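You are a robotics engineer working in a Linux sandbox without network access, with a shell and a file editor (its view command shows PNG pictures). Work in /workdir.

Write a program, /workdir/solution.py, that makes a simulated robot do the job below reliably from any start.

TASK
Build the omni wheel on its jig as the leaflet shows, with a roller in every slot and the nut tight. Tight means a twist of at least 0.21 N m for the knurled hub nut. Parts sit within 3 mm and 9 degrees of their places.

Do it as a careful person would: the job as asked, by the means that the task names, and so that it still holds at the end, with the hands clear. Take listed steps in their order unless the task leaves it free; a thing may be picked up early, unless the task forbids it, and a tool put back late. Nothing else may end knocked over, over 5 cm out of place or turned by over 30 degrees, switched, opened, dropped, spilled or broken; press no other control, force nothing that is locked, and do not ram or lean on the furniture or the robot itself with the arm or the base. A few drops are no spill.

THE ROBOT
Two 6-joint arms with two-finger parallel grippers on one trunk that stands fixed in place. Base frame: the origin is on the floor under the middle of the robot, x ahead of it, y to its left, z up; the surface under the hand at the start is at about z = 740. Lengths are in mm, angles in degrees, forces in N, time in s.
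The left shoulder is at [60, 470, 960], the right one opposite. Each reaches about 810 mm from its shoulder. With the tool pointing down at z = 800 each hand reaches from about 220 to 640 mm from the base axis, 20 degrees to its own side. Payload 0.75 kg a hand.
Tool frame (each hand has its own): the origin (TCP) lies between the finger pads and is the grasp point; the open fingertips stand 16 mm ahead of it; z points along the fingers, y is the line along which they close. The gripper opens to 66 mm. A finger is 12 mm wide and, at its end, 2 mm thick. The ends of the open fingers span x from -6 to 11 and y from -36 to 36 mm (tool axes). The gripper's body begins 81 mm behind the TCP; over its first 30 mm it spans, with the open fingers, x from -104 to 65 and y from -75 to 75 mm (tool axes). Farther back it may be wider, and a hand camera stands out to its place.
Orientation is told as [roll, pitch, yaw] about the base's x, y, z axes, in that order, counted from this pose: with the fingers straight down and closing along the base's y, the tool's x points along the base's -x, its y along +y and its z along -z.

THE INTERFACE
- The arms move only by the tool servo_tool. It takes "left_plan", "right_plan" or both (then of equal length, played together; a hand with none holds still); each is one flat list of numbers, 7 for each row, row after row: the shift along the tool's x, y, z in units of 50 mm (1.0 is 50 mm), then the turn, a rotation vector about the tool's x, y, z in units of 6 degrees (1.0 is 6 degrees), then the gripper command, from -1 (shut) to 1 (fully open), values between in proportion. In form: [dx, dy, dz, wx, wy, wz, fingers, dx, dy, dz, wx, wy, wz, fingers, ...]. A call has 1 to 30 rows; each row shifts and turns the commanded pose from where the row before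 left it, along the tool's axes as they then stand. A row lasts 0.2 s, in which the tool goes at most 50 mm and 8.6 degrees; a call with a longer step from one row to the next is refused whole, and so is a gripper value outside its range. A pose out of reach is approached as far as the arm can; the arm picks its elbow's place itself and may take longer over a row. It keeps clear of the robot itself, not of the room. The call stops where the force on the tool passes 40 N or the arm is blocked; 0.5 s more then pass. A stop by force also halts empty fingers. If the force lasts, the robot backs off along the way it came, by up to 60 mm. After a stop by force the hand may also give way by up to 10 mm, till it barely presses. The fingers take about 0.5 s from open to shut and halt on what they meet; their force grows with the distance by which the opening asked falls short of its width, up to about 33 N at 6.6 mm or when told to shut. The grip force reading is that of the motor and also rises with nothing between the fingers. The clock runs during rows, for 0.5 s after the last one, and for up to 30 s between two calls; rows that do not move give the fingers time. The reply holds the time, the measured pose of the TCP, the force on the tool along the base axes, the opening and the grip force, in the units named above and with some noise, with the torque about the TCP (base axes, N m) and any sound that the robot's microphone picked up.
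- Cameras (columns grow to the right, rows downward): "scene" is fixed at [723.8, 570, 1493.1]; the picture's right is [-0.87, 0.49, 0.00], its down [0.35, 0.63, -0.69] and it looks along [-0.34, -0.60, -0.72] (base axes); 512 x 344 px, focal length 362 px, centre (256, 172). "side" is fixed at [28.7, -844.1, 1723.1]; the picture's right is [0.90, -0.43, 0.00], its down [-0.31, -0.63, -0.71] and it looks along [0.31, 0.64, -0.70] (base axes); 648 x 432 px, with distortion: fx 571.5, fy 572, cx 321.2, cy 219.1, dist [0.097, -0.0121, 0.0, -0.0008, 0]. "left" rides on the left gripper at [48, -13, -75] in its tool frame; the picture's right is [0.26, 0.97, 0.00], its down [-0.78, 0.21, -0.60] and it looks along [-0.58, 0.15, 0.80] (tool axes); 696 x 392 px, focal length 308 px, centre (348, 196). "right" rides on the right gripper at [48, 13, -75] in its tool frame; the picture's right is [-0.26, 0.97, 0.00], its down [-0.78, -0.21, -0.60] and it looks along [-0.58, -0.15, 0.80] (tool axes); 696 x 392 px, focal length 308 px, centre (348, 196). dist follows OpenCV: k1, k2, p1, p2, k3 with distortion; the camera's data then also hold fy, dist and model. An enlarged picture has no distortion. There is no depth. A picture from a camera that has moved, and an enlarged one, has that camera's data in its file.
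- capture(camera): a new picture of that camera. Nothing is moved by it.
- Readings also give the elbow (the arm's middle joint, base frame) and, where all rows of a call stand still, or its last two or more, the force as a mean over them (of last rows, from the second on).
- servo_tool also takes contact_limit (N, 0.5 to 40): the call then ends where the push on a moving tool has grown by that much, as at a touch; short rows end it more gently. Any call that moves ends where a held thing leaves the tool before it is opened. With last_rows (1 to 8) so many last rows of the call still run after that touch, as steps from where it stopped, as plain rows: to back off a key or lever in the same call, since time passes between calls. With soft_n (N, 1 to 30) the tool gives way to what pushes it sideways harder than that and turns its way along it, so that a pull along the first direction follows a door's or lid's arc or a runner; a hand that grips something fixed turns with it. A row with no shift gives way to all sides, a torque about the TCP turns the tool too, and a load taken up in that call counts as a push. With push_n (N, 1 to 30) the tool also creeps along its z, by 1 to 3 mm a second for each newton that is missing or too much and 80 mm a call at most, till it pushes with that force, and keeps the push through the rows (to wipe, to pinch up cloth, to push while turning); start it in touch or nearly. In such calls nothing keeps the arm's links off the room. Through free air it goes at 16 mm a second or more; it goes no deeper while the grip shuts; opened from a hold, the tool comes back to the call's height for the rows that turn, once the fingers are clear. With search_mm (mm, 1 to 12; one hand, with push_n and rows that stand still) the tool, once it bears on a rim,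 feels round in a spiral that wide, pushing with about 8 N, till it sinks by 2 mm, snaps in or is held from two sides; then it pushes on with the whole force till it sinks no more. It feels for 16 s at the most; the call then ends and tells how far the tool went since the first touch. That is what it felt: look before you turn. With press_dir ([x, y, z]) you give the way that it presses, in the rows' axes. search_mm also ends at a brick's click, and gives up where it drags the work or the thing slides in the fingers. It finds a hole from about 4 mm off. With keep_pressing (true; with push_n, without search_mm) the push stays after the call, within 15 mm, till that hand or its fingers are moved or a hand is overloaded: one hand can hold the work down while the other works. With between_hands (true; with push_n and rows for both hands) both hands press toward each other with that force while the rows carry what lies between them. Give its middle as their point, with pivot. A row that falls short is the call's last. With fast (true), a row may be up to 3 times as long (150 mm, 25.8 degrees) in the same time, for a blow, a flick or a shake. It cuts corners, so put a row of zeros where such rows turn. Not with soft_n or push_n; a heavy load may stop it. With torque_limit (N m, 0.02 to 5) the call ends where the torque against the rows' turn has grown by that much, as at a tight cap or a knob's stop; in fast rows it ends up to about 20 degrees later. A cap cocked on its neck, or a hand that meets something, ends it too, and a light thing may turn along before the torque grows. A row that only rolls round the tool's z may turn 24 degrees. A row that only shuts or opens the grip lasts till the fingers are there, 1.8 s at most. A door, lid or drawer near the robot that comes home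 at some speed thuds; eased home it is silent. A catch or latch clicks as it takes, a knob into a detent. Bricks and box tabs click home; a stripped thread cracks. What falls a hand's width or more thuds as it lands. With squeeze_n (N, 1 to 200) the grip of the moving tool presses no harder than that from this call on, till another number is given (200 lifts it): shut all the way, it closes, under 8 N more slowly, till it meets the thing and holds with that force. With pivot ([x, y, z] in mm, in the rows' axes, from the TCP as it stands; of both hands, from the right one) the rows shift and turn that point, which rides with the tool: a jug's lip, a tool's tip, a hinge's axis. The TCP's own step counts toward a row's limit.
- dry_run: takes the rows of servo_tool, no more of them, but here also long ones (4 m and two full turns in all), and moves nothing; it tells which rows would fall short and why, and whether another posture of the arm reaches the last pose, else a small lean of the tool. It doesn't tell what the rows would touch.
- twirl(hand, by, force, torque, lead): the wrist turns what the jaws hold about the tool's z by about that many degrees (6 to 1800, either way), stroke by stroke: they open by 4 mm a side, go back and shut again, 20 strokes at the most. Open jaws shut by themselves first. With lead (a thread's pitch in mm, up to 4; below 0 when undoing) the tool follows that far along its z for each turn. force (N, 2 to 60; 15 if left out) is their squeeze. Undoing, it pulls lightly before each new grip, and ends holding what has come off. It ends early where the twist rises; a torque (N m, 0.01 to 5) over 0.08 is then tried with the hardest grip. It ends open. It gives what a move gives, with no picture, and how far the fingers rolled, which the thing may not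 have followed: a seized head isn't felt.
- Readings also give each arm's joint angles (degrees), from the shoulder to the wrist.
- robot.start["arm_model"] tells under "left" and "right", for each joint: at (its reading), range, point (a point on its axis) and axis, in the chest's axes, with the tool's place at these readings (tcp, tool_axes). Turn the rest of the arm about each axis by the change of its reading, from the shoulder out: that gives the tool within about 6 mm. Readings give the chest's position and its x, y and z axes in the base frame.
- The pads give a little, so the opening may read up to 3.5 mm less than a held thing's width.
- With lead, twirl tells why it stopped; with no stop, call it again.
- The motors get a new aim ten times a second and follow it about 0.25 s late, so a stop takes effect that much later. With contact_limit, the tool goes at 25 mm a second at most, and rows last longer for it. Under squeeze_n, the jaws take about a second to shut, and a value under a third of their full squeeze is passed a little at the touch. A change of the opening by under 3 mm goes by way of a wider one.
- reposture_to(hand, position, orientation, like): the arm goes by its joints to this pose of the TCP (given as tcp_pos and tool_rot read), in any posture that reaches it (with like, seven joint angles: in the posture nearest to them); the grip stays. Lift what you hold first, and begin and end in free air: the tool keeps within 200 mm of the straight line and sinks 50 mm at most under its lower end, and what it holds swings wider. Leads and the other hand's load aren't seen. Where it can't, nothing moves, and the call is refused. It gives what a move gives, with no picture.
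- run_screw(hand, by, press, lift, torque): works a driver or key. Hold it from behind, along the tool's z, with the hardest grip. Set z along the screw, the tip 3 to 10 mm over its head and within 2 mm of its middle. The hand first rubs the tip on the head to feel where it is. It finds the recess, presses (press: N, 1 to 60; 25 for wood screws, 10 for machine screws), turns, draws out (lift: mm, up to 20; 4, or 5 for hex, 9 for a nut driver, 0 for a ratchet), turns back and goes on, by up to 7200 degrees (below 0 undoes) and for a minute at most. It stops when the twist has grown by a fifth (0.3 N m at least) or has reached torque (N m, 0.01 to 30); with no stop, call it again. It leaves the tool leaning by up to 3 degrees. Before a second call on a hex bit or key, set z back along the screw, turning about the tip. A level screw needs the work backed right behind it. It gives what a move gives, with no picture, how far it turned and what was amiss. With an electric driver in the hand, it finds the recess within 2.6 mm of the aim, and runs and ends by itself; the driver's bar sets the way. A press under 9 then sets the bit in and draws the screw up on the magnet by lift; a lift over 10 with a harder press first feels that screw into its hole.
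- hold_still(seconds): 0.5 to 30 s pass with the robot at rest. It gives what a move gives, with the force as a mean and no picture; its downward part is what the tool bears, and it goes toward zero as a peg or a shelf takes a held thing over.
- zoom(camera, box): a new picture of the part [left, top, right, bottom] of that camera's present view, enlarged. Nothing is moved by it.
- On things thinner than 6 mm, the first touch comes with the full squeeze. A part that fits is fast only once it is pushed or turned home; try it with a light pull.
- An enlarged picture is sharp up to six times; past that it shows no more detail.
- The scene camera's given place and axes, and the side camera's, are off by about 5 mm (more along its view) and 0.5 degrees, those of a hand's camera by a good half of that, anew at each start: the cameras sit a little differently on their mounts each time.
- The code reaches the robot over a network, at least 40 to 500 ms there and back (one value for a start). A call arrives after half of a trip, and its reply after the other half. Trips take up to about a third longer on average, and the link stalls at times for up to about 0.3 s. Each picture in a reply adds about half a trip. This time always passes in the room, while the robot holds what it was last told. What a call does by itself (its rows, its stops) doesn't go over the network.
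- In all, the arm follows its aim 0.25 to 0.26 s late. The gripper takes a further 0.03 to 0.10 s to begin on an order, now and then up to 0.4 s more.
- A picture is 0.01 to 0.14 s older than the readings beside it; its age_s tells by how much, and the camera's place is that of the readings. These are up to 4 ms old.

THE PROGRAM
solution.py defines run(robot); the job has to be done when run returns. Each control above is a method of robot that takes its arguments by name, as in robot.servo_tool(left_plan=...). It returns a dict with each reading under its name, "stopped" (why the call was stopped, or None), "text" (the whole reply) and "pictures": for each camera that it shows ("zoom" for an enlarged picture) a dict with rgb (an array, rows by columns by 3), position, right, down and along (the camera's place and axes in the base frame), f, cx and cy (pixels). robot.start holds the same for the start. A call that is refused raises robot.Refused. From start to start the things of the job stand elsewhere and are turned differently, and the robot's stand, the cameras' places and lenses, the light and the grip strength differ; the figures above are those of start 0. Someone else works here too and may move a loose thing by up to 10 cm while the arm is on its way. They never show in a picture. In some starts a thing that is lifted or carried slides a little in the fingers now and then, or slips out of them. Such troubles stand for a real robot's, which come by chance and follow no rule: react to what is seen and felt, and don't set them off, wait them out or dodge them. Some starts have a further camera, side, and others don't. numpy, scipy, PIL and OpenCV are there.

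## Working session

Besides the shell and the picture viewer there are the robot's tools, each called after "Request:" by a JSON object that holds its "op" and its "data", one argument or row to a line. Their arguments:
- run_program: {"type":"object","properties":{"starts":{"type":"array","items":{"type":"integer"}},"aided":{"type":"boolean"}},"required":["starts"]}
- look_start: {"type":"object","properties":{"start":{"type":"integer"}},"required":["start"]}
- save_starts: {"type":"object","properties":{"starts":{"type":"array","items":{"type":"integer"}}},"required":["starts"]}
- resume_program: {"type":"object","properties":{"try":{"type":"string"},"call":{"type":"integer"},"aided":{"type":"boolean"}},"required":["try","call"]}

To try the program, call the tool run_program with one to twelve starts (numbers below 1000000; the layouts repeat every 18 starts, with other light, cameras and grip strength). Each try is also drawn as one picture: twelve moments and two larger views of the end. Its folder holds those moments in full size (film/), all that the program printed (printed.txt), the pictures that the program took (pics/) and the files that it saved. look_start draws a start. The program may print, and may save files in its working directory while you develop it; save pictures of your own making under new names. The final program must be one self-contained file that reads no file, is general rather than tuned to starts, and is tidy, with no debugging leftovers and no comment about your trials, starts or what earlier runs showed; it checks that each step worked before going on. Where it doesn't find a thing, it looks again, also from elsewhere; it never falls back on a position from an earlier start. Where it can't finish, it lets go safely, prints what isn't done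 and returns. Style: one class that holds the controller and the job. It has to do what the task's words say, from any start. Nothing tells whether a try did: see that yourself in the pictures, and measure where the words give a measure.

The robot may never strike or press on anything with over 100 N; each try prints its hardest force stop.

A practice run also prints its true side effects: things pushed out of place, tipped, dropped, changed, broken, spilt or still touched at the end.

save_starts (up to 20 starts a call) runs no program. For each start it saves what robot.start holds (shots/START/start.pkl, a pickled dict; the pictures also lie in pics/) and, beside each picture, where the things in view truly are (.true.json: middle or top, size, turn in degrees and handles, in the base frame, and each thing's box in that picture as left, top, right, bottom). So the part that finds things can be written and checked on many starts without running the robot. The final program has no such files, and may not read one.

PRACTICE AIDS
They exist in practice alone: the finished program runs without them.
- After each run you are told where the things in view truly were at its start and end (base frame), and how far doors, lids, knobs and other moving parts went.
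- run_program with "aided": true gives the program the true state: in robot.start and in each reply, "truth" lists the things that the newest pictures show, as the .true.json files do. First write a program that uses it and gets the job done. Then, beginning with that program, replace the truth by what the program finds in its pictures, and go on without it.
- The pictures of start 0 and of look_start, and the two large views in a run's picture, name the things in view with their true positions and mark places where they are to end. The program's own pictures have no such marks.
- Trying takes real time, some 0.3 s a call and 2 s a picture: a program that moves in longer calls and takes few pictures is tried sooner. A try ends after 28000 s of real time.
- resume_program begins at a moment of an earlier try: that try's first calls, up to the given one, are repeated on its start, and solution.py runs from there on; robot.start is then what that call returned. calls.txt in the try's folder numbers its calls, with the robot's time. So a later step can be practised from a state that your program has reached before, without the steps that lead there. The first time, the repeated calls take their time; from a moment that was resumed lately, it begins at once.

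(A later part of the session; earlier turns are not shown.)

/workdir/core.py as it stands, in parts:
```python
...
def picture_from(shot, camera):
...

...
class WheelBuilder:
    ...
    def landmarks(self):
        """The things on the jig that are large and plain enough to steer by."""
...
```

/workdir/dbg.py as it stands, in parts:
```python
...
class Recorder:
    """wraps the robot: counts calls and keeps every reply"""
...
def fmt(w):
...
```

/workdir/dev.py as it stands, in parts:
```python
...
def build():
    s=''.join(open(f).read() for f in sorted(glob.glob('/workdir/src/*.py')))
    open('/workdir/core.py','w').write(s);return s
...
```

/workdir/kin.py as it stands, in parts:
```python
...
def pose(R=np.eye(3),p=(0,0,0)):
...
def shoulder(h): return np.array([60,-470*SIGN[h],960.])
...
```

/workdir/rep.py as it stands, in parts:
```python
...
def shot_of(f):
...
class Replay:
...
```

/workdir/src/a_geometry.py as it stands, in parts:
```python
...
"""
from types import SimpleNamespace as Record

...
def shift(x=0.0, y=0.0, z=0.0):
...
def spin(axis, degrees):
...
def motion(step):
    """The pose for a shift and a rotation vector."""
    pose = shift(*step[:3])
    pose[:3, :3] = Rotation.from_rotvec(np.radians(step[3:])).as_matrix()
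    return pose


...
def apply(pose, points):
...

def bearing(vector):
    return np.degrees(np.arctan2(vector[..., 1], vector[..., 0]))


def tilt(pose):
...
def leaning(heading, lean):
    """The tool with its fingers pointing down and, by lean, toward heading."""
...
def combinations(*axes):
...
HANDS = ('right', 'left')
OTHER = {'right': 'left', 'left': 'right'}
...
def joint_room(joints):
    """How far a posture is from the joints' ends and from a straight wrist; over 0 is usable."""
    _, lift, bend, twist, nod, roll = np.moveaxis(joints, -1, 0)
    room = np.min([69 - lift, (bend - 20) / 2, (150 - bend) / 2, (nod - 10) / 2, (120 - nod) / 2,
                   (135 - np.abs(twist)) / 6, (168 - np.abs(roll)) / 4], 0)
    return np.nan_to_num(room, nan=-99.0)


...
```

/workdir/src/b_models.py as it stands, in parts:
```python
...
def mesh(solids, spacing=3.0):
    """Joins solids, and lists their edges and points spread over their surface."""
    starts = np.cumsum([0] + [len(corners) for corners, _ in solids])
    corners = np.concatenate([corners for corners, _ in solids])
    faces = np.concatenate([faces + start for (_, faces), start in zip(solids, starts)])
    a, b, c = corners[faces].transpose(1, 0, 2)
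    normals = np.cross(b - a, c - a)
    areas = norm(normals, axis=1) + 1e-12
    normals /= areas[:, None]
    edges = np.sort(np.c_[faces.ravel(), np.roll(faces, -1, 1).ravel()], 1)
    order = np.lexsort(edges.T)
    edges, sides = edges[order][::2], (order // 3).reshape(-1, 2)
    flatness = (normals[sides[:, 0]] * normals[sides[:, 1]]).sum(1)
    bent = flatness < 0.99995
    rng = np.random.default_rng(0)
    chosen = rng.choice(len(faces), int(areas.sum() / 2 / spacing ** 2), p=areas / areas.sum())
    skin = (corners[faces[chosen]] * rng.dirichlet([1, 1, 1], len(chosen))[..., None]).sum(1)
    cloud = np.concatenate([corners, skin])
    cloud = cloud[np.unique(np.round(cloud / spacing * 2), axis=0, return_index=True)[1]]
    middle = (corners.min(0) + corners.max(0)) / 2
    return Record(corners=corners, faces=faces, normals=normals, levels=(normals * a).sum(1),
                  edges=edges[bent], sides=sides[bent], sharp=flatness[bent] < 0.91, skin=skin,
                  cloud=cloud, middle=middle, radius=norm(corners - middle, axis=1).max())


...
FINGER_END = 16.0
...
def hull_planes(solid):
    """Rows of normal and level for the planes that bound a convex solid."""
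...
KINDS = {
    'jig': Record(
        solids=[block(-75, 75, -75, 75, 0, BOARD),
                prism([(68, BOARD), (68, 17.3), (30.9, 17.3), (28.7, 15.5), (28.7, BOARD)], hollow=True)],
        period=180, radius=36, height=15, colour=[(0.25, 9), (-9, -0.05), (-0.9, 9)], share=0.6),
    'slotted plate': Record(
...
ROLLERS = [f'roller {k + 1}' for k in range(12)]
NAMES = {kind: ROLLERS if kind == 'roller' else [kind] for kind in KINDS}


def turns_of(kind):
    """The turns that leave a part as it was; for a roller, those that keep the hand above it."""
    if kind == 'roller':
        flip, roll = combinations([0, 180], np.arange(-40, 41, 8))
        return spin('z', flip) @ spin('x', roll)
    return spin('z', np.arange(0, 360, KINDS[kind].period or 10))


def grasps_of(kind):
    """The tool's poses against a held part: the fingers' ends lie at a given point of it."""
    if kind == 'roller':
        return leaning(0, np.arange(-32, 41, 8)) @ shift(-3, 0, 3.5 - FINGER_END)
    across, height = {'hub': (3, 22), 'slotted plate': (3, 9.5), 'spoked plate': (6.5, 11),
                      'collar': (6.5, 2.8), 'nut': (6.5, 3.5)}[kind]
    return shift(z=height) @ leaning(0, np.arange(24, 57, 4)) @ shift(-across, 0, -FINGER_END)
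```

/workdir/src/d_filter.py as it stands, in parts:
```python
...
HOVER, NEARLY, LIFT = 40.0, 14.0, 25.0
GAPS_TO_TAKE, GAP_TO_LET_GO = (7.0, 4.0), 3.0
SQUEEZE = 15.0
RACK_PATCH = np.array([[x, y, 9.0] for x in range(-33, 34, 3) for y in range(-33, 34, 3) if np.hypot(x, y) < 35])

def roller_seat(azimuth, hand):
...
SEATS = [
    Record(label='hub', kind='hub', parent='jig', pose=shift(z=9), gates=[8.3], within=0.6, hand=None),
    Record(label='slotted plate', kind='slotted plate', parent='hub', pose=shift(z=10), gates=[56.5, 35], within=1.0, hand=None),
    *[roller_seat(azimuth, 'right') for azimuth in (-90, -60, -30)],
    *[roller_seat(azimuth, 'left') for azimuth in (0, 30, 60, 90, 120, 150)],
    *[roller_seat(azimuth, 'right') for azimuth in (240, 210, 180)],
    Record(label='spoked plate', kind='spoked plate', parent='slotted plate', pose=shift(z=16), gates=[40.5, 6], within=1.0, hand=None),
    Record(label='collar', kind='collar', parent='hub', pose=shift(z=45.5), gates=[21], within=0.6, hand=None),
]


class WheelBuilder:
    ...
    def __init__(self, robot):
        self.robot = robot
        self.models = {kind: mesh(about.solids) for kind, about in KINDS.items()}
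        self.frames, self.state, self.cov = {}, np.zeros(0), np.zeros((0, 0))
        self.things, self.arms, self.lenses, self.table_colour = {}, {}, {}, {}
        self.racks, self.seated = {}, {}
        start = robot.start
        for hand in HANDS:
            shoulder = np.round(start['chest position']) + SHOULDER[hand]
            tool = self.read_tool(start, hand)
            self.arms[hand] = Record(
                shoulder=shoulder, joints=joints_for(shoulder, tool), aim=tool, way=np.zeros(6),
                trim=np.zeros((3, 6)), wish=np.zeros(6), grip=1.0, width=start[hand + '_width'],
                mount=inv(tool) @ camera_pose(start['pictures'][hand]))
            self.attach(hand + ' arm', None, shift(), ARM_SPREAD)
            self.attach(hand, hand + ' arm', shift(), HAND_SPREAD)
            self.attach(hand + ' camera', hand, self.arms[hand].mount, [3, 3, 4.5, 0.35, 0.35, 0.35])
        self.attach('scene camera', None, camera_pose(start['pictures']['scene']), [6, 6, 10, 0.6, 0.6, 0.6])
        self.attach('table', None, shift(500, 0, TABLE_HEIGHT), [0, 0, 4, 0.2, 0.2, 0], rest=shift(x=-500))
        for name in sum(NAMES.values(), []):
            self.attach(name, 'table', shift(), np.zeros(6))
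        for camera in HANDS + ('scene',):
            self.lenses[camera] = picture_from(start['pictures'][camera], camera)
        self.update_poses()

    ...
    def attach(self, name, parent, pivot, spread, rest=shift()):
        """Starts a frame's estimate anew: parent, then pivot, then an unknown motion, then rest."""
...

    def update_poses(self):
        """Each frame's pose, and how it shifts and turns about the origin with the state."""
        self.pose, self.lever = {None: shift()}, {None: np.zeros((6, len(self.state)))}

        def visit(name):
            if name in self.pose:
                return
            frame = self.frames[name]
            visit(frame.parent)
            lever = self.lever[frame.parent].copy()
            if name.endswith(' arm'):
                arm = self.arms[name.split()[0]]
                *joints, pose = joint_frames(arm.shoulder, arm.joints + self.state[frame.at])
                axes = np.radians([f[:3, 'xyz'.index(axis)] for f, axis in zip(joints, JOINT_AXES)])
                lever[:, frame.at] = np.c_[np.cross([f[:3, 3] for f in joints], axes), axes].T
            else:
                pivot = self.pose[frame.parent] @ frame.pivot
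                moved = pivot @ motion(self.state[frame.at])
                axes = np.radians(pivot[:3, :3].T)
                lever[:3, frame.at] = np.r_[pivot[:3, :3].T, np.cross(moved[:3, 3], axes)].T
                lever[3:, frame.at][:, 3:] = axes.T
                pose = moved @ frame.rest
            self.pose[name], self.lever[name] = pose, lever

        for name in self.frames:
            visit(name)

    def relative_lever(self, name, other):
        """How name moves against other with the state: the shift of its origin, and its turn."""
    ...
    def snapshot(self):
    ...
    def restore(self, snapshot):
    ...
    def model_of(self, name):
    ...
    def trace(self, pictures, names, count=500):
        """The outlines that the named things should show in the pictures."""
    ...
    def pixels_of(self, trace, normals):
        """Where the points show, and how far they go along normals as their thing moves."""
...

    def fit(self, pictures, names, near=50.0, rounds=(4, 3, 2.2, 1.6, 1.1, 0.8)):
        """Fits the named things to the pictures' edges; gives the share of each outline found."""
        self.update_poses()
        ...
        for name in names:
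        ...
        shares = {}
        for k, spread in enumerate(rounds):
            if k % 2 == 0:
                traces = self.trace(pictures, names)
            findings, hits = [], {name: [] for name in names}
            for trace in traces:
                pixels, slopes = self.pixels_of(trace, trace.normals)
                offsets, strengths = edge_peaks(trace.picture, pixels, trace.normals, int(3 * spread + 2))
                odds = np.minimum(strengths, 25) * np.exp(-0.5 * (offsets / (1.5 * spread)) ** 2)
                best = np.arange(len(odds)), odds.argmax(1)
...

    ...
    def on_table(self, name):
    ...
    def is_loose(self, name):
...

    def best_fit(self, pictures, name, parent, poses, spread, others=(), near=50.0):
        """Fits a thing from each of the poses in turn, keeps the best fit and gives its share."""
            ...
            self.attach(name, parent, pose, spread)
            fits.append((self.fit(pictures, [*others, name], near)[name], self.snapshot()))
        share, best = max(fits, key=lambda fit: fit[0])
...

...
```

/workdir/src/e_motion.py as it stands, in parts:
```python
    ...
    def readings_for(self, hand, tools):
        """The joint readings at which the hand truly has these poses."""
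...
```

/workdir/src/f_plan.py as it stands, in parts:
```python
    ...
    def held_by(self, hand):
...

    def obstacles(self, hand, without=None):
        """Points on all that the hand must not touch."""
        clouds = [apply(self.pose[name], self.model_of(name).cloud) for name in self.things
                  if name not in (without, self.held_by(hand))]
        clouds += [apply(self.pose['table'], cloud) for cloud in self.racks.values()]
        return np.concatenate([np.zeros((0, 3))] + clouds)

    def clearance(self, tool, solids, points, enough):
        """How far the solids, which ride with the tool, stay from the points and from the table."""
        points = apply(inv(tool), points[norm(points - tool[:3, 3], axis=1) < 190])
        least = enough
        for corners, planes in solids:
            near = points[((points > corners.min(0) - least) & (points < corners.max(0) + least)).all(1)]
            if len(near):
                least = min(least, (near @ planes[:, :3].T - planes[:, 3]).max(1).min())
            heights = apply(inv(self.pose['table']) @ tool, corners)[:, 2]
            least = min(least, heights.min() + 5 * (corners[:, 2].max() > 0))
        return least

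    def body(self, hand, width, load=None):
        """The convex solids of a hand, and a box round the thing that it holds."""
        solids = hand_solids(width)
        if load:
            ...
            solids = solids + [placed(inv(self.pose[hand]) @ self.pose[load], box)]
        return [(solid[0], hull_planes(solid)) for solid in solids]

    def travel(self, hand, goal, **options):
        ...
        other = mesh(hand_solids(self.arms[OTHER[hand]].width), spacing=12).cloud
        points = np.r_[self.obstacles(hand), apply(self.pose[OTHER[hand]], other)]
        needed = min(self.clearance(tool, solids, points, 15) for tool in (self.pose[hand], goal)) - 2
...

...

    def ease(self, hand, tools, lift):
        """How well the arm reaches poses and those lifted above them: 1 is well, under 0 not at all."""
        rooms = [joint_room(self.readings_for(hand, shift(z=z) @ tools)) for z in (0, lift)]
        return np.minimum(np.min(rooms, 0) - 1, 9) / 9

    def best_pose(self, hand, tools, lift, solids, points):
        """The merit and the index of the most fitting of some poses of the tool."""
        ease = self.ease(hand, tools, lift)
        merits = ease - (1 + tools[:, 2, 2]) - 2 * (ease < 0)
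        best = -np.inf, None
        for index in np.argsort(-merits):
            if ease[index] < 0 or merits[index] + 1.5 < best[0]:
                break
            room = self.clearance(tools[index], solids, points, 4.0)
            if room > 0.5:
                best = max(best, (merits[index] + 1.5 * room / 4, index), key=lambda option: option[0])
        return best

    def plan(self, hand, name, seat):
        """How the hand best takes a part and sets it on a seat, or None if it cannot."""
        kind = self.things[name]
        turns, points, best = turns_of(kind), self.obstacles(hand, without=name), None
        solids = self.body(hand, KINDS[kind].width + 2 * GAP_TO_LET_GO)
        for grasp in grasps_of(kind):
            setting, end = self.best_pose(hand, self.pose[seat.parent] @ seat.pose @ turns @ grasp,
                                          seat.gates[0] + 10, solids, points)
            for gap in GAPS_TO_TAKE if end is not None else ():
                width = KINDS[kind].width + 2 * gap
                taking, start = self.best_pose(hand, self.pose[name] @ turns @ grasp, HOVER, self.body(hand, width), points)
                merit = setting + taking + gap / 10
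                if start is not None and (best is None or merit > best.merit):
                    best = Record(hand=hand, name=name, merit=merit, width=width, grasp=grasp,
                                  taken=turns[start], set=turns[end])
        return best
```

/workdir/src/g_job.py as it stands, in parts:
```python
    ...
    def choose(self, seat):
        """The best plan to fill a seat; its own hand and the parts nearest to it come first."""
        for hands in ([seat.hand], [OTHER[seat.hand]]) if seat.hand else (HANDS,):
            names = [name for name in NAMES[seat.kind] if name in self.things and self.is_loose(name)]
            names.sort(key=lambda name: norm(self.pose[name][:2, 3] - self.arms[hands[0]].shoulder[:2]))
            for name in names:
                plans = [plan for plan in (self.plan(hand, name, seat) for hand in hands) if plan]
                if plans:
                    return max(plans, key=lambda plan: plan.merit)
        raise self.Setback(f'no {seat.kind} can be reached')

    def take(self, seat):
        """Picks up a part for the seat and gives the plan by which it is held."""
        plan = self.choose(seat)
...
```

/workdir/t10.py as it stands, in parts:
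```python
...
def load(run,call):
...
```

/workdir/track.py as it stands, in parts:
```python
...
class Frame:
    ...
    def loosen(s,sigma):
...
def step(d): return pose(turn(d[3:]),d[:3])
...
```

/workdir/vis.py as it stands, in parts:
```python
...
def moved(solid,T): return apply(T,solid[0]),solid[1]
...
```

```bash
cd /workdir && cp -r src old/src_015 && python3 - <<'EOF'
import re
def sub(f,a,b,n=1):
    s=open(f).read();assert s.count(a)>=1,(f,a);open(f,'w').write(s.replace(a,b) if n==0 else s.replace(a,b,n))
A,B,C,D,E,F,G=['src/'+x for x in 'a_geometry.py b_models.py c_pictures.py d_filter.py e_motion.py f_plan.py g_job.py'.split()]
sub(A,'''    pose = shift(*step[:3])
    pose[:3, :3] = Rotation.from_rotvec(np.radians(step[3:])).as_matrix()
    return pose
''','''    pose = np.eye(4)
    pose[:3, :3], pose[:3, 3] = cv2.Rodrigues(np.radians(step[3:]))[0], step[:3]
    return pose
''')
sub(A,'''def bearing(''','''def cross(a, b):
    return a[..., [1, 2, 0]] * b[..., [2, 0, 1]] - a[..., [2, 0, 1]] * b[..., [1, 2, 0]]


def bearing(''')
sub(A,'[69 - lift, (bend - 20) / 2,','[69.3 - lift, (bend - 20) / 2,')
for f in (B,C,D,E): 
    s=open(f).read();open(f,'w').write(s.replace('np.cross(','cross('))
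sub(D,'''cross([f[:3, 3] for f in joints], axes)''','''cross(np.array(joints)[:, :3, 3], axes)''')
sub(D,'''            visit(frame.parent)
            lever = self.lever[frame.parent].copy()''','''            visit(frame.parent)
            lever = self.lever[frame.parent].copy()''')
sub(D,'''                lever[:3, frame.at] = np.r_[pivot[:3, :3].T, cross(moved[:3, 3], axes)].T
''','''                lever[:3, frame.at] = np.hstack([pivot[:3, :3], cross(moved[:3, 3], axes).T])
''')
sub(D,'''        for name in self.frames:
            visit(name)
''','''        for name in self.frames:
            if name in self.things or name not in PARTS:
                visit(name)
''')
sub(D,"for name in sum(NAMES.values(), []):","for name in PARTS:")
sub(B,"for kind in KINDS}\n","for kind in KINDS}\nPARTS = sum(NAMES.values(), [])\n")
sub(D,'''    def update_poses(self):''','''    def loosen(self, name, spread):
        """Allows for a thing having moved by about so much."""
        at = self.frames[name].at
        self.cov[at, at] += np.diag(np.square(spread))

    def update_poses(self):''')
# models
s=open(B).read();s=s[:s.index('def turns_of')]+'''def turns_of(kind):
    """The turns that leave a part as it was."""
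    if kind == 'roller':
        flip, roll = combinations([0, 180], np.arange(-44, 45, 4))
        return spin('z', flip) @ spin('x', roll)
    return spin('z', np.arange(0, 360, KINDS[kind].period or 10))


def grasps_of(kind, drop):
    """The tool's poses against a held part; one that is to drop into its seat is held less deep."""
    if kind == 'roller':
        lean, across = combinations(np.arange(-40, 45, 4), [0.5, 3, 5.5]) if drop else (np.arange(-32, 41, 8), 3)
        return leaning(0, lean) @ shift(-across, 0, 3.5 - drop / 4 - FINGER_END)
    across, height = {'hub': (3, 22), 'slotted plate': (3, 9.5), 'spoked plate': (6.5, 11),
                      'collar': (7.5, 2.3), 'nut': (8, 2.3)}[kind]
    leans = [36, 40] if kind == 'nut' else np.arange(24, 57, 4)
    return shift(z=height) @ leaning(0, leans) @ shift(-across, 0, -FINGER_END)


def backed_off(tool, distance):
    """The tool drawn back between its pads, as steeply upward as they allow."""
    way = np.array([0, 0, 1]) - tool[2, 1] * tool[:3, 1]
    return shift(*distance * way / norm(way)) @ tool
'''
open(B,'w').write(s)
# planner
s=open(F).read()
a=s.index('    def obstacles');b=s.index('    def body')
s=s[:a]+'''    def obstacles(self, hand, without=None):
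        """Points on all that the hand must not touch, as rows of x, y and z."""
        clouds = [apply(self.pose[name], self.model_of(name).cloud) for name in self.things
                  if name not in (without, self.held_by(hand))]
        clouds += [apply(self.pose['table'], cloud) for cloud in self.racks.values()]
        return np.concatenate([np.zeros((0, 3))] + clouds).T.astype(np.float32, order='C')

    def clearance(self, tool, solids, points, enough):
        """How far the solids, which ride with the tool, stay from the points and from the table."""
        back, height = inv(tool).astype(np.float32), (inv(self.pose['table']) @ tool)[2]
        x, y, z = points = back[:3, :3] @ points + back[:3, 3:]
        least = enough
        for corners, planes in solids:
            (x0, y0, z0), (x1, y1, z1) = corners.min(0) - least, corners.max(0) + least
            near = points[:, (z > z0) & (z < z1) & (y > y0) & (y < y1) & (x > x0) & (x < x1)]
            if near.size:
                least = min(least, (planes[:, :3] @ near - planes[:, 3:]).max(0).min())
            least = min(least, (corners @ height[:3]).min() + height[3] + 5 * (corners[:, 2].max() > 0))
        return least

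'''+s[b:]
s=s.replace("return [(solid[0], hull_planes(solid)) for solid in solids]","return [(np.float32(solid[0]), np.float32(hull_planes(solid))) for solid in solids]")
s=s.replace("points = np.r_[self.obstacles(hand), apply(self.pose[OTHER[hand]], other)]","points = np.hstack([self.obstacles(hand), apply(self.pose[OTHER[hand]], other).T], dtype=np.float32)")
s=s[:s.index('    def ease')]+'''    def ease(self, hand, tools, lift):
        """How well the arm reaches poses and those lifted above them: 1 is well, under 0 not at all."""
        rooms = [joint_room(self.readings_for(hand, shift(z=z) @ tools)) for z in (0, lift)]
        return np.minimum(np.min(rooms, 0), 9) / 9

    def best_pose(self, hand, tools, lift, solids, points, floor=-np.inf):
        """The most fitting of some poses of the tool, if its merit is over floor; else None."""
        ease = self.ease(hand, tools, lift)
        merits, best = np.sqrt(ease.clip(0)) - (1 + tools[:, 2, 2]) - np.abs(tools[:, 2, 1]) / 2, None
        for index in sorted(np.flatnonzero(ease > 0), key=lambda index: -merits[index]):
            if merits[index] + 2 <= floor:
                break
            room = self.clearance(tools[index], solids, points, 4.0)
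            if room > 0 and merits[index] + np.sqrt(room) > floor:
                floor = merits[index] + np.sqrt(room)
                best = Record(merit=floor, index=index, room=room)
        return best

    def plan(self, hand, name, seat):
        """How the hand best takes a part and sets it on a seat, or None if it cannot."""
        kind = self.things[name]
        turns, points, best = turns_of(kind), self.obstacles(hand, without=name), None
        bodies = {gap: self.body(hand, KINDS[kind].width + 2 * gap) for gap in GAPS_TO_TAKE}
        for drop in DROPS if kind == 'roller' else [0]:
            parting = KINDS[kind].width + 2 * GAP_TO_LET_GO - drop / 2
            solids, place = self.body(hand, parting), self.pose[seat.parent] @ shift(z=drop) @ seat.pose
            for grasp in grasps_of(kind, drop):
                floor = best.merit + drop / 10 - 3.7 if best else -np.inf
                setting = self.best_pose(hand, place @ turns @ grasp, seat.gates[0] + 10, solids, points, floor)
                for gap in GAPS_TO_TAKE if setting else ():
                    bonus = setting.merit + (gap - drop) / 10
                    taking = self.best_pose(hand, self.pose[name] @ turns @ grasp, HOVER, bodies[gap], points,
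                                            best.merit - bonus if best else -np.inf)
                    if taking:
                        best = Record(hand=hand, name=name, merit=taking.merit + bonus, room=setting.room, grasp=grasp,
                                      width=KINDS[kind].width + 2 * gap, taken=turns[taking.index],
                                      parting=parting, set=turns[setting.index], drop=drop)
            if best and best.room > 2:
                break
        return best
'''
open(F,'w').write(s)
sub(D,"SQUEEZE = 15.0\n","DROPS = (0.0, 2.0, 4.0)\nSQUEEZE = 15.0\n")
sub(D,'''    *[roller_seat(azimuth, 'right') for azimuth in (-90, -60, -30)],
    *[roller_seat(azimuth, 'left') for azimuth in (0, 30, 60, 90, 120, 150)],
    *[roller_seat(azimuth, 'right') for azimuth in (240, 210, 180)],
''','''    roller_seat(0, None),
    *[roller_seat(azimuth, 'right') for azimuth in (-30, -60, -90)],
    *[roller_seat(azimuth, 'left') for azimuth in (30, 60, 90, 120, 150)],
    *[roller_seat(azimuth, 'right') for azimuth in (240, 210)],
    roller_seat(180, None),
''')
sub(D,"gates=[21], within=0.6, hand=None),\n","gates=[21], within=0.6, hand=None),\n    Record(label='nut', kind='nut', parent='hub', pose=shift(z=65.5), gates=[1], within=0.5, hand=None),\n")
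sub(G,'''        for hands in ([seat.hand], [OTHER[seat.hand]]) if seat.hand else (HANDS,):
            names = [name for name in NAMES[seat.kind] if name in self.things and self.is_loose(name)]
            names.sort(key=lambda name: norm(self.pose[name][:2, 3] - self.arms[hands[0]].shoulder[:2]))
            for name in names:
                plans = [plan for plan in (self.plan(hand, name, seat) for hand in hands) if plan]
                if plans:
                    return max(plans, key=lambda plan: plan.merit)
        raise self.Setback(f'no {seat.kind} can be reached')
''','''        names = [name for name in NAMES[seat.kind] if name in self.things and self.is_loose(name)]
        for hands in ([seat.hand], [OTHER[seat.hand]]) if seat.hand else (HANDS,):
            plans = []
            for hand in hands:
                names.sort(key=lambda name: norm(self.pose[name][:2, 3] - self.arms[hand].shoulder[:2]))
                plans += itertools.islice(filter(None, (self.plan(hand, name, seat) for name in names)), 1)
            if plans:
                return max(plans, key=lambda plan: plan.merit)
        raise self.Setback(f'no {seat.kind} can be reached')
''')
sub(A,"from types import","import itertools\nfrom types import")
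EOF
python3 dev.py; cat > t11.py <<'EOF'
from t10 import *
for run,call in (('015_start0',56),('015_start9',56),('015_start2',67)):
    import glob
    if not os.path.exists(f'runs/{run}/ck_{call}.pkl'): print(glob.glob(f'runs/{run}/ck*'));continue
    b=load(run,call);print(run,b.pose['jig'][:3,3])
    for seat in SEATS[2:]:
        if seat.kind=='roller':
            azimuth = 30 * round((seat.azimuth - bearing(b.pose[seat.parent][:2, 0])) / 30)
            seat.pose = spin('z', azimuth) @ shift(52.3, 0, 12) @ spin('z', 90)
        t=time.time();p=b.choose(seat);t=time.time()-t
        T=b.pose[seat.parent]@shift(z=p.drop)@seat.pose@p.set@p.grasp;K=b.pose[p.name]@p.taken@p.grasp
        print(f'{seat.label:22s}{t:4.1f}',p.hand[0],p.name,fmt([p.merit,p.room,p.drop,p.width]),'lean',round(180-tilt(p.grasp)),'beta',round(np.degrees(np.arcsin(T[2,1]))),round(np.degrees(np.arcsin(K[2,1]))),b.readings_for(p.hand,T).round(1),b.readings_for(p.hand,K).round())
        b.attach(p.name,seat.parent,seat.pose@p.set,[0]*6);b.seated[seat.label]=p.name;b.update_poses()
EOF
python3 t11.py
```

```text
015_start0 [559.13   0.15 740.92]
roller at 0 degrees    3.5 r roller 4 [4.38 2.37 4.00 34.00] lean 36 beta 28 0 [ 36.4  66.1  43.   27.8  28.8 100. ] [ 33.  44.  90. -18.  77. -21.]
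roller at -30 degrees  0.6 r roller 2 [4.24 2.12 0.00 34.00] lean 40 beta 4 0 [ 33.6  65.5  42.6  31.   37.7 -41.7] [ 46.  31. 121. -71.  39. 137.]
roller at -60 degrees  0.8 r roller 5 [5.44 4.00 0.00 34.00] lean 32 beta 12 0 [37.1 57.6 56.  11.2 30.9  4.7] [   4.   27.  124.   69.   27. -119.]
roller at -90 degrees  0.8 r roller 6 [5.91 4.00 0.00 34.00] lean 8 beta -16 0 [  37.9   63.8   38.6    8.3   59.2 -142.3] [ 19.  32. 105.   9.  36. 129.]
roller at 30 degrees   0.6 l roller 11 [4.41 2.74 0.00 34.00] lean 40 beta -4 0 [-33.6  66.2  41.4 -30.8  39.3  43.3] [ -62.   33.  116.   47.   55. -144.]
roller at 60 degrees   0.7 l roller 8 [5.50 3.93 0.00 34.00] lean 24 beta -12 0 [-36.4  64.5  39.6 -10.5  49.3  -3.8] [-20.  29. 116. -31.  47. 132.]
roller at 90 degrees   0.9 l roller 7 [5.85 4.00 0.00 34.00] lean 8 beta 16 0 [-37.8  64.1  38.4  -8.3  59.9 144.3] [-21.  27. 115. -10.  41. -57.]
roller at 120 degrees  0.6 l roller 12 [6.38 4.00 0.00 34.00] lean 0 beta 16 0 [-40.6  60.3  45.5  -5.8  57.5 112.1] [-40.  30. 107.   0.  41. -87.]
roller at 150 degrees  0.6 l roller 9 [6.37 4.00 0.00 34.00] lean 0 beta 16 0 [-46.3  60.1  45.9   5.5  56.9  71.8] [-34.  31. 106.   0.  42. -79.]
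roller at 240 degrees  0.6 r roller 1 [6.28 4.00 0.00 34.00] lean 0 beta -16 0 [  40.6   60.2   45.4    5.9   57.  -110.1] [ 31.  35.  97.   0.  46. -31.]
roller at 210 degrees  0.6 r roller 3 [6.34 4.00 0.00 34.00] lean 0 beta 16 0 [ 45.8  59.6  46.7  -5.3  55.9 109.7] [ 26.  40.  87.   0.  51. -37.]
roller at 180 degrees  3.1 l roller 10 [5.84 4.00 0.00 34.00] lean 8 beta -16 0 [ -48.5   62.3   42.     7.8   57.4 -140.1] [-32.  31. 105.  12.  41.  88.]
spoked plate           0.1 r spoked plate [6.37 4.00 0.00 46.00] lean 32 beta 0 0 [ 45.9  60.8  44.9 -12.5  41.6  24.3] [ 19.  54.  67.  26.  31. -43.]
collar                 0.3 r collar [5.87 2.19 0.00 44.00] lean 32 beta 0 0 [ 45.9  59.7  44.9 -12.3  42.5  23.8] [ 65.  51.  73. -37.  36.  73.]
nut                    0.1 r nut [6.31 4.00 0.00 44.00] lean 36 beta 0 0 [ 38.1  58.3  45.   24.8  45.1 -42.6] [ 54.  48.  83. -50.  36.  93.]
['runs/015_start9/ck_18.pkl', 'runs/015_start9/ck_80.pkl', 'runs/015_start9/ck_102.pkl', 'runs/015_start9/ck_40.pkl', 'runs/015_start9/ck_61.pkl']
015_start2 [566.35   1.85 739.6 ]
roller at 0 degrees    3.0 r roller 3 [4.08 1.85 4.00 34.00] lean 36 beta 32 0 [35.2 66.4 43.5 31.8 27.8 94.2] [18. 49. 78. 15. 88. 14.]
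roller at -30 degrees  1.7 r roller 5 [5.17 3.98 2.00 34.00] lean 40 beta 4 0 [ 33.8  63.8  45.8  26.7  34.5 137.2] [-1. 41. 99. 41. 68. 38.]
roller at -60 degrees  0.8 r roller 2 [5.06 4.00 0.00 34.00] lean 32 beta 12 0 [35.1 59.3 52.4 15.6 35.7  0.5] [ 41.  23. 132. -92.  19. 127.]
roller at -90 degrees  1.0 r roller 4 [5.83 4.00 0.00 34.00] lean 16 beta 16 0 [37.4 60.2 46.8  6.2 50.7 38.2] [  18.   39.   90.   20.   59. -126.]
roller at 30 degrees   1.4 l roller 7 [5.39 3.99 2.00 34.00] lean 40 beta -4 0 [ -35.1   62.7   48.7  -24.5   31.5 -137.5] [-18.  55.  68. -11.  95. -13.]
roller at 60 degrees   0.8 l roller 9 [5.16 4.00 0.00 34.00] lean 32 beta -12 0 [-36.6  58.5  54.4 -11.8  33.3  -2.6] [-14.  34. 109. -45.  49. 127.]
roller at 90 degrees   0.9 l roller 10 [5.79 4.00 0.00 34.00] lean 8 beta 20 0 [-36.3  62.3  42.8 -13.4  56.  147.5] [-32.  31. 106. -12.  41. -97.]
roller at 120 degrees  0.6 l roller 12 [6.32 4.00 0.00 34.00] lean 0 beta 16 0 [-40.1  61.2  43.6  -6.4  59.3 112. ] [-22.  37.  93.  -1.  49. -92.]
roller at 150 degrees  0.5 l roller 8 [6.37 4.00 0.00 34.00] lean 0 beta -16 0 [ -45.2   60.5   45.2    4.6   58.1 -107.4] [-28.  38.  91.  -1.  50. -23.]
roller at 240 degrees  0.7 r roller 6 [6.27 3.97 0.00 34.00] lean 0 beta 20 0 [37.7 58.7 49.2 12.3 53.7 63.5] [  18.   35.   96.    4.   49. -106.]
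roller at 210 degrees  0.6 r roller 1 [6.30 4.00 0.00 34.00] lean 0 beta 16 0 [ 43.8  61.   43.8  -1.5  59.8 105.7] [ 30.  36.  95.   4.  49. -99.]
roller at 180 degrees  2.4 l roller 11 [5.83 4.00 0.00 34.00] lean 8 beta 20 0 [-49.5  62.3  42.6  11.4  55.6  36.8] [ -37.   41.   86.    8.   56. -116.]
spoked plate           0.1 r spoked plate [6.32 4.00 0.00 46.00] lean 36 beta 0 0 [ 38.   60.3  47.4  23.   40.2 -33.7] [ 31.  58.  60. -32.  39.  61.]
collar                 0.3 l collar [5.83 2.07 0.00 44.00] lean 32 beta 0 0 [-43.6  59.9  44.5   2.7  42.9  -5.2] [-61.  52.  73.  39.  51. -95.]
nut                    0.1 r nut [6.31 4.00 0.00 44.00] lean 36 beta 0 0 [ 38.   57.6  46.4  21.6  43.5 -31.7] [ 44.  49.  79. -44.  34.  81.]
```

```bash
cd /workdir && mkdir -p old/c15 && cat old/src_015/*.py > old/c15/core.py && cp dbg.py rep.py old/c15/ && (cd old/c15 && (OMP_NUM_THREADS=1 python3 rep.py 015_start2 >/dev/null 2>&1 & OMP_NUM_THREADS=1 python3 rep.py 015_start9 >/dev/null 2>&1; wait)); ls rp/*/s | tr '\n' ' '; cat >> rep.py <<'EOF'
def snap(run,n,cls=Dev,folder=None):
    """the builder as it stood after the picture of call n, and a function for the pictures"""
    R=Replay(run);b=cls(Recorder(R))
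    d=f'/workdir/runs/{run}/s' if os.path.exists(f'/workdir/runs/{run}/s') else f'/workdir/rp/{run}/s'
    b.__dict__.update(pickle.load(open(f'{d}/{n}.pkl','rb')));b.robot.n=n;b.log=lambda *a,**k:None;b.update_poses()
    cams={c[0]:c[2].get('camera') for c in R.calls}
    b.truth=next(c[3].get('truth') for c in R.calls if c[0]==n)
    return b,lambda m:picture_from(shot_of(R.files[m]),cams[m])
EOF
grep -h locate rp/*/log.txt
```

```text
rp/015_start0/s: 10.pkl 100.pkl 111.pkl 112.pkl 118.pkl 119.pkl 12.pkl 14.pkl 16.pkl 18.pkl 20.pkl 27.pkl 28.pkl 36.pkl 37.pkl 4.pkl 40.pkl 46.pkl 47.pkl 55.pkl 56.pkl 59.pkl 6.pkl 66.pkl 67.pkl 74.pkl 75.pkl 78.pkl 8.pkl 81.pkl 89.pkl 90.pkl 97.pkl 98.pkl  rp/015_start2/s: 10.pkl 12.pkl 14.pkl 16.pkl 18.pkl 20.pkl 28.pkl 29.pkl 39.pkl 4.pkl 40.pkl 42.pkl 53.pkl 54.pkl 6.pkl 66.pkl 67.pkl 70.pkl 8.pkl  rp/015_start9/s: 10.pkl 101.pkl 102.pkl 12.pkl 14.pkl 16.pkl 18.pkl 21.pkl 28.pkl 29.pkl 39.pkl 4.pkl 40.pkl 43.pkl 49.pkl 50.pkl 6.pkl 60.pkl 61.pkl 64.pkl 71.pkl 72.pkl 79.pkl 8.pkl 80.pkl 82.pkl 91.pkl 92.pkl 20 locate hub 0.73 0.76 0.69
40 locate slotted plate 0.83 0.57 0.92
59 locate roller 4 0.75 1.00 0.81
78 locate roller 2 0.75 1.00 0.85
81 locate roller 2 0.70 1.00 0.83
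100 locate roller 5 0.67 0.97 0.88
20 locate hub 0.73 0.79 0.64
42 locate slotted plate 0.80 0.63 0.91
70 locate roller 3 0.17 1.00 0.71
21 locate hub 0.80 0.81 0.52
43 locate slotted plate 0.80 0.60 0.96
64 locate roller 4 0.68 1.00 0.73
82 locate roller 2 0.69 1.00 0.76
```

```bash
cd /workdir && cat > t12.py <<'EOF'
from rep import *
rng=np.random.default_rng(0)
for run,n,name in (('015_start2',70,'roller 3'),('015_start0',59,'roller 4'),('015_start0',78,'roller 2'),('015_start0',100,'roller 5'),('015_start9',82,'roller 2')):
    b,P=snap(run,n);p=P(n);base=b.snapshot();T=b.on_table(name)
    for near,step in ((4,45),(8,45),(8,30),(15,30)):
        out=[];t=time.time()
        for k in range(5):
            b.restore(base);T0=shift(*rng.normal(0,3*(k>0),2))@T@spin('z',rng.uniform(0,180)*(k>0))
            s=b.best_fit([p],name,'table',T0@spin('z',np.arange(0,180,step)),[30,30,.5,0,2,15],near=near);out.append(s)
        print(run,n,near,step,fmt(out),round((time.time()-t)/5,1),(b.on_table(name)[:3,3]-T[:3,3]))
EOF
OMP_NUM_THREADS=1 python3 t12.py
```

```text
015_start2 70 4 45 [0.17 0.63 0.31 0.23 0.23] 0.7 [ 0.15 -0.6   0.01]
015_start2 70 8 45 [0.31 0.36 0.61 0.31 0.61] 1.2 [-0.57 -0.02 -0.08]
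015_start2 70 8 30 [0.60 0.62 0.60 0.64 0.46] 2.0 [-0.65 -0.12 -0.07]
015_start2 70 15 30 [0.60 0.62 0.50 0.61 0.40] 2.2 [-0.64 -0.11 -0.05]
015_start0 59 4 45 [0.75 0.34 0.29 0.34 0.74] 0.8 [-0.82 -0.54 -0.06]
015_start0 59 8 45 [0.75 0.74 0.74 0.74 0.74] 1.3 [-0.82 -0.54 -0.06]
015_start0 59 8 30 [0.75 0.73 0.72 0.60 0.38] 2.1 [-0.91 -0.81  0.  ]
015_start0 59 15 30 [0.75 0.50 0.75 0.33 0.65] 2.2 [-0.83 -0.5  -0.05]
015_start0 78 4 45 [0.75 0.75 0.31 0.75 0.75] 0.7 [-0.35 -2.46 -0.08]
015_start0 78 8 45 [0.75 0.75 0.28 0.74 0.74] 1.2 [-0.34 -2.44 -0.08]
015_start0 78 8 30 [0.75 0.75 0.74 0.52 0.35] 1.8 [-2.32 -1.76  0.07]
015_start0 78 15 30 [0.75 0.74 0.75 0.75 0.73] 2.5 [-0.33 -2.44 -0.08]
015_start0 100 4 45 [0.67 0.32 0.69 0.67 0.67] 0.9 [-2.03 -1.49 -0.03]
015_start0 100 8 45 [0.67 0.37 0.33 0.68 0.33] 1.3 [-1.82 -0.65  0.01]
015_start0 100 8 30 [0.67 0.67 0.28 0.50 0.69] 1.6 [-1.96 -1.45 -0.03]
015_start0 100 15 30 [0.67 0.68 0.36 0.67 0.66] 1.6 [-2.06 -1.5  -0.03]
015_start9 82 4 45 [0.69 0.34 0.30 0.70 0.26] 0.7 [-0.61  1.07  0.08]
015_start9 82 8 45 [0.69 0.70 0.29 0.29 0.27] 1.3 [-1.17  1.85 -0.02]
015_start9 82 8 30 [0.69 0.31 0.70 0.70 0.71] 1.9 [-0.62  1.29 -0.01]
015_start9 82 15 30 [0.69 0.70 0.39 0.70 0.42] 2.0 [-0.61  1.07  0.03]
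```

```bash
cd /workdir && cat > ed.py <<'EOF'
A,B,C,D,E,F,G,H=['/workdir/src/'+x for x in 'a_geometry.py b_models.py c_pictures.py d_filter.py e_motion.py f_plan.py g_job.py h_run.py'.split()]
def sub(f,a,b,n=1):
    s=open(f).read();assert s.count(a)>=1,(f,a);open(f,'w').write(s.replace(a,b) if n==0 else s.replace(a,b,n))
def between(f,a,b,new):
    s=open(f).read();i=s.index(a);j=s.index(b,i) if b else len(s);open(f,'w').write(s[:i]+new+s[j:])
EOF
python3 - <<'EOF'
from ed import *
sub(D,'''    def fit(self, pictures, names, near=50.0, rounds=(4, 3, 2.2, 1.6, 1.1, 0.8)):
        """Fits the named things to the pictures' edges; gives the share of each outline found."""''','''    def fit(self, pictures, names, near=50.0, rough=0.0):
        """Fits the named things to the pictures' edges; gives the share of each outline found.

        The things are sought within about near, and their edges from rough away, both in mm.
        """''')
sub(D,'''        for k, spread in enumerate(rounds):
            if k % 2 == 0:
                traces = self.trace(pictures, names)
''','''        rounds = [(4, rough * 0.72 ** k) for k in range(4 * (rough > 0))] + [(4 * 0.72 ** k, 0) for k in range(6)]
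        for k, (pixel_spread, true_spread) in enumerate(rounds):
            if k % 2 == 0:
                traces = self.trace(pictures, names, 150 if true_spread else 400)
''')
sub(D,'''                pixels, slopes = self.pixels_of(trace, trace.normals)
                offsets, strengths''','''                pixels, slopes = self.pixels_of(trace, trace.normals)
                spread = max(pixel_spread, true_spread * norm(slopes[0, :3]))
                offsets, strengths''')
sub(D,"spread, others=(), near=50.0):","spread, others=(), **options):")
sub(D,"[*others, name], near)[name]","[*others, name], **options)[name]")
EOF
python3 dev.py; sed -i 's/for near,step in .*/for near,step,rough in ((5,45,1.5),(5,45,2.5),(10,45,1.5),(2,45,2.5)):/; s/near=near)/near=near,rough=rough)/; s/n,near,step,fmt/n,near,step,rough,fmt/' t12.py; OMP_NUM_THREADS=1 python3 t12.py
```

```text
015_start2 70 5 45 1.5 [0.42 0.63 0.60 0.59 0.61] 1.0 [-0.57 -0.01 -0.07]
015_start2 70 5 45 2.5 [0.61 0.60 0.60 0.63 0.61] 1.0 [-0.59 -0.03 -0.08]
015_start2 70 10 45 1.5 [0.42 0.61 0.63 0.60 0.62] 1.3 [-0.56 -0.01 -0.08]
015_start2 70 2 45 2.5 [0.61 0.62 0.60 0.62 0.60] 0.9 [-0.59 -0.03 -0.09]
015_start0 59 5 45 1.5 [0.75 0.74 0.73 0.74 0.74] 1.1 [-0.82 -0.54 -0.06]
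015_start0 59 5 45 2.5 [0.75 0.75 0.74 0.74 0.74] 1.3 [-0.82 -0.54 -0.06]
015_start0 59 10 45 1.5 [0.75 0.74 0.73 0.74 0.74] 1.8 [-0.82 -0.53 -0.06]
015_start0 59 2 45 2.5 [0.75 0.74 0.75 0.74 0.75] 1.0 [-0.83 -0.54 -0.06]
015_start0 78 5 45 1.5 [0.74 0.74 0.74 0.75 0.74] 1.2 [-0.35 -2.46 -0.08]
015_start0 78 5 45 2.5 [0.74 0.73 0.75 0.74 0.73] 1.3 [-0.34 -2.44 -0.08]
015_start0 78 10 45 1.5 [0.74 0.75 0.73 0.73 0.75] 1.8 [-0.37 -2.45 -0.08]
015_start0 78 2 45 2.5 [0.74 0.73 0.74 0.75 0.74] 0.9 [-0.32 -2.44 -0.08]
015_start0 100 5 45 1.5 [0.67 0.63 0.67 0.68 0.67] 1.0 [-2.03 -1.49 -0.03]
015_start0 100 5 45 2.5 [0.67 0.26 0.67 0.67 0.30] 1.1 [-2.16 -1.37  0.04]
015_start0 100 10 45 1.5 [0.67 0.68 0.33 0.67 0.68] 1.7 [-1.96 -1.46 -0.03]
015_start0 100 2 45 2.5 [0.67 0.67 0.67 0.67 0.67] 1.1 [-2.04 -1.49 -0.03]
015_start9 82 5 45 1.5 [0.69 0.35 0.26 0.72 0.24] 1.3 [-0.55  1.18  0.01]
015_start9 82 5 45 2.5 [0.69 0.71 0.41 0.31 0.25] 1.1 [-0.48  1.1   0.02]
015_start9 82 10 45 1.5 [0.69 0.44 0.70 0.71 0.71] 1.5 [-0.62  1.3  -0.02]
015_start9 82 2 45 2.5 [0.69 0.71 0.26 0.41 0.55] 1.0 [-0.63  1.26 -0.01]
```

```bash
cd /workdir && cat > t13.py <<'EOF'
from rep import *
for run,n,name in (('015_start0',75,'roller 4'),('015_start0',90,'roller 2'),('015_start0',119,'roller 5'),('015_start9',80,'roller 4'),('015_start9',102,'roller 2')):
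    b,P=snap(run,n);ps=[P(n-1),P(n)];base=b.snapshot()
    for lo,rough in ((0,0),(1,0),(1,1.0),(1,2)):
        b.restore(base);t=time.time()
        b.loosen('slotted plate',lo*np.array([.2,.2,.6,1.2,1.2,1]));b.loosen('hub',lo*np.array([.1,.1,.1,.4,.4,.5]))
        sh=b.fit(ps,b.landmarks()+[name],rough=rough)
        print(run,n,lo,rough,fmt(sh),b.state[b.frames['slotted plate'].at],b.state[b.frames['hub'].at],b.state[b.frames[name].at],round(time.time()-t,1))
    print([ (t['name'],t['centre'],t.get('tilt')) for t in b.truth if t['name'] in('slotted plate','hexagon hub')])
EOF
OMP_NUM_THREADS=1 python3 t13.py
```

```text
015_start0 75 0 0 {jig:0.79 slotted plate:0.41 hub:0.72 roller 4:0.69} [ 0.19  0.35 -0.16  0.02  0.19  0.11] [-0.16  0.04  0.1  -0.24 -0.34 -0.24] [-2.3  -0.47 -0.38  0.6  -0.24  0.67] 0.9
015_start0 75 1 0 {jig:0.82 slotted plate:0.86 hub:0.71 roller 4:0.72} [ 0.16  0.23 -0.21  0.07  0.17  2.26] [-0.13  0.03  0.1  -0.26 -0.25 -0.08] [-0.38 -0.48 -0.39  0.53  0.31 -1.35] 0.7
015_start0 75 1 1.0 {jig:0.83 slotted plate:0.86 hub:0.71 roller 4:0.72} [ 0.16  0.23 -0.21  0.08  0.17  2.27] [-0.13  0.03  0.1  -0.26 -0.25 -0.09] [-0.39 -0.48 -0.39  0.59  0.36 -1.31] 1.0
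015_start0 75 1 2 {jig:0.84 slotted plate:0.86 hub:0.71 roller 4:0.72} [ 0.16  0.23 -0.21  0.08  0.17  2.28] [-0.13  0.03  0.1  -0.26 -0.25 -0.1 ] [-0.38 -0.48 -0.39  0.52  0.34 -1.29] 1.0
[('hexagon hub', [565.0, 0.0, 782.0], 0), ('slotted plate', [565.0, 0.0, 767.0], 0)]
015_start0 90 0 0 {jig:0.84 slotted plate:0.40 hub:0.64 roller 2:0.66} [ 0.19  0.31 -0.2  -0.    0.18  0.16] [-0.1   0.07  0.14 -0.25 -0.31 -0.27] [ 0.46 -0.05  0.78  0.06  0.18 -0.1 ] 0.8
015_start0 90 1 0 {jig:0.81 slotted plate:0.87 hub:0.68 roller 2:0.65} [ 0.19  0.24 -0.21  0.07  0.15  2.21] [-0.07  0.07  0.14 -0.26 -0.2  -0.13] [ 0.51 -0.04  0.7   0.07  0.18 -0.07] 0.7
015_start0 90 1 1.0 {jig:0.82 slotted plate:0.86 hub:0.68 roller 2:0.67} [ 0.19  0.24 -0.21  0.07  0.15  2.21] [-0.07  0.07  0.14 -0.27 -0.2  -0.14] [ 0.51 -0.04  0.7   0.06  0.17 -0.07] 1.0
015_start0 90 1 2 {jig:0.81 slotted plate:0.87 hub:0.68 roller 2:0.67} [ 0.19  0.24 -0.21  0.07  0.15  2.22] [-0.07  0.07  0.14 -0.26 -0.2  -0.14] [ 0.51 -0.04  0.7   0.07  0.18 -0.06] 1.0
[('hexagon hub', [565.0, 0.0, 782.0], 0), ('slotted plate', [565.0, 0.0, 767.0], 0)]
015_start0 119 0 0 {jig:0.83 slotted plate:0.82 hub:0.74 roller 5:0.73} [ 0.17  0.24 -0.28 -0.01  0.14  0.29] [ 0.02  0.05  0.16 -0.27 -0.27 -0.33] [-0.41 -0.55 -0.28 -0.62 -0.11 -0.36] 0.8
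015_start0 119 1 0 {jig:0.86 slotted plate:0.84 hub:0.78 roller 5:0.74} [ 0.21  0.13 -0.32 -0.02  0.01  0.37] [ 0.04  0.02  0.16 -0.11 -0.26 -0.23] [-0.49 -0.55 -0.25 -0.6  -0.07 -0.47] 0.7
015_start0 119 1 1.0 {jig:0.86 slotted plate:0.85 hub:0.77 roller 5:0.74} [ 0.2   0.13 -0.32 -0.02  0.02  0.36] [ 0.04  0.02  0.16 -0.11 -0.26 -0.23] [-0.49 -0.55 -0.24 -0.6  -0.07 -0.48] 1.0
015_start0 119 1 2 {jig:0.86 slotted plate:0.84 hub:0.78 roller 5:0.74} [ 0.2   0.13 -0.32 -0.02  0.01  0.37] [ 0.04  0.02  0.16 -0.11 -0.26 -0.24] [-0.49 -0.55 -0.25 -0.61 -0.07 -0.48] 1.1
[('hexagon hub', [565.0, 0.0, 782.0], 0), ('slotted plate', [565.0, 0.0, 767.0], 0)]
015_start9 80 0 0 {jig:0.88 slotted plate:0.86 hub:0.78 roller 4:0.69} [-0.17  0.51 -0.27 -0.11  0.15  0.06] [ 0.13  0.03  0.03 -0.23 -0.48 -0.07] [ 0.69 -0.09 -0.22 -0.29  0.24  0.38] 0.8
015_start9 80 1 0 {jig:0.90 slotted plate:0.88 hub:0.79 roller 4:0.69} [-0.16  0.49 -0.31 -0.03  0.13  0.24] [ 0.16  0.05  0.03 -0.24 -0.37 -0.03] [ 0.53 -0.09 -0.19 -0.26  0.19  0.17] 0.8
015_start9 80 1 1.0 {jig:0.90 slotted plate:0.88 hub:0.78 roller 4:0.68} [-0.16  0.49 -0.31 -0.03  0.12  0.25] [ 0.16  0.06  0.03 -0.23 -0.38 -0.03] [ 0.53 -0.09 -0.18 -0.29  0.18  0.2 ] 1.3
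015_start9 80 1 2 {jig:0.90 slotted plate:0.88 hub:0.79 roller 4:0.70} [-0.16  0.49 -0.31 -0.03  0.13  0.25] [ 0.16  0.06  0.03 -0.23 -0.38 -0.03] [ 0.53 -0.09 -0.18 -0.29  0.2   0.2 ] 1.3
[('hexagon hub', [565.0, 0.0, 782.0], 0), ('slotted plate', [565.0, 1.0, 767.0], 0)]
015_start9 102 0 0 {jig:0.67 slotted plate:0.86 hub:0.76 roller 2:0.70} [-0.18  0.46 -0.28 -0.08  0.12  0.12] [ 0.18  0.1   0.06 -0.22 -0.37 -0.1 ] [ 0.18  0.27 -0.38  0.39 -0.35 -0.77] 1.0
015_start9 102 1 0 {jig:0.75 slotted plate:0.87 hub:0.74 roller 2:0.71} [-0.23  0.45 -0.32  0.01  0.13  0.21] [ 0.17  0.12  0.06 -0.27 -0.28 -0.08] [ 0.14  0.26 -0.35  0.5  -0.37 -0.81] 0.9
015_start9 102 1 1.0 {jig:0.75 slotted plate:0.86 hub:0.75 roller 2:0.71} [-0.23  0.45 -0.32  0.01  0.13  0.2 ] [ 0.17  0.12  0.06 -0.27 -0.28 -0.07] [ 0.14  0.26 -0.35  0.56 -0.38 -0.82] 1.3
015_start9 102 1 2 {jig:0.75 slotted plate:0.87 hub:0.75 roller 2:0.71} [-0.23  0.45 -0.32  0.    0.12  0.2 ] [ 0.17  0.12  0.06 -0.26 -0.28 -0.08] [ 0.14  0.26 -0.35  0.5  -0.37 -0.82] 1.3
[('hexagon hub', [565.0, 0.0, 782.0], 0), ('slotted plate', [565.0, 1.0, 767.0], 0)]
```

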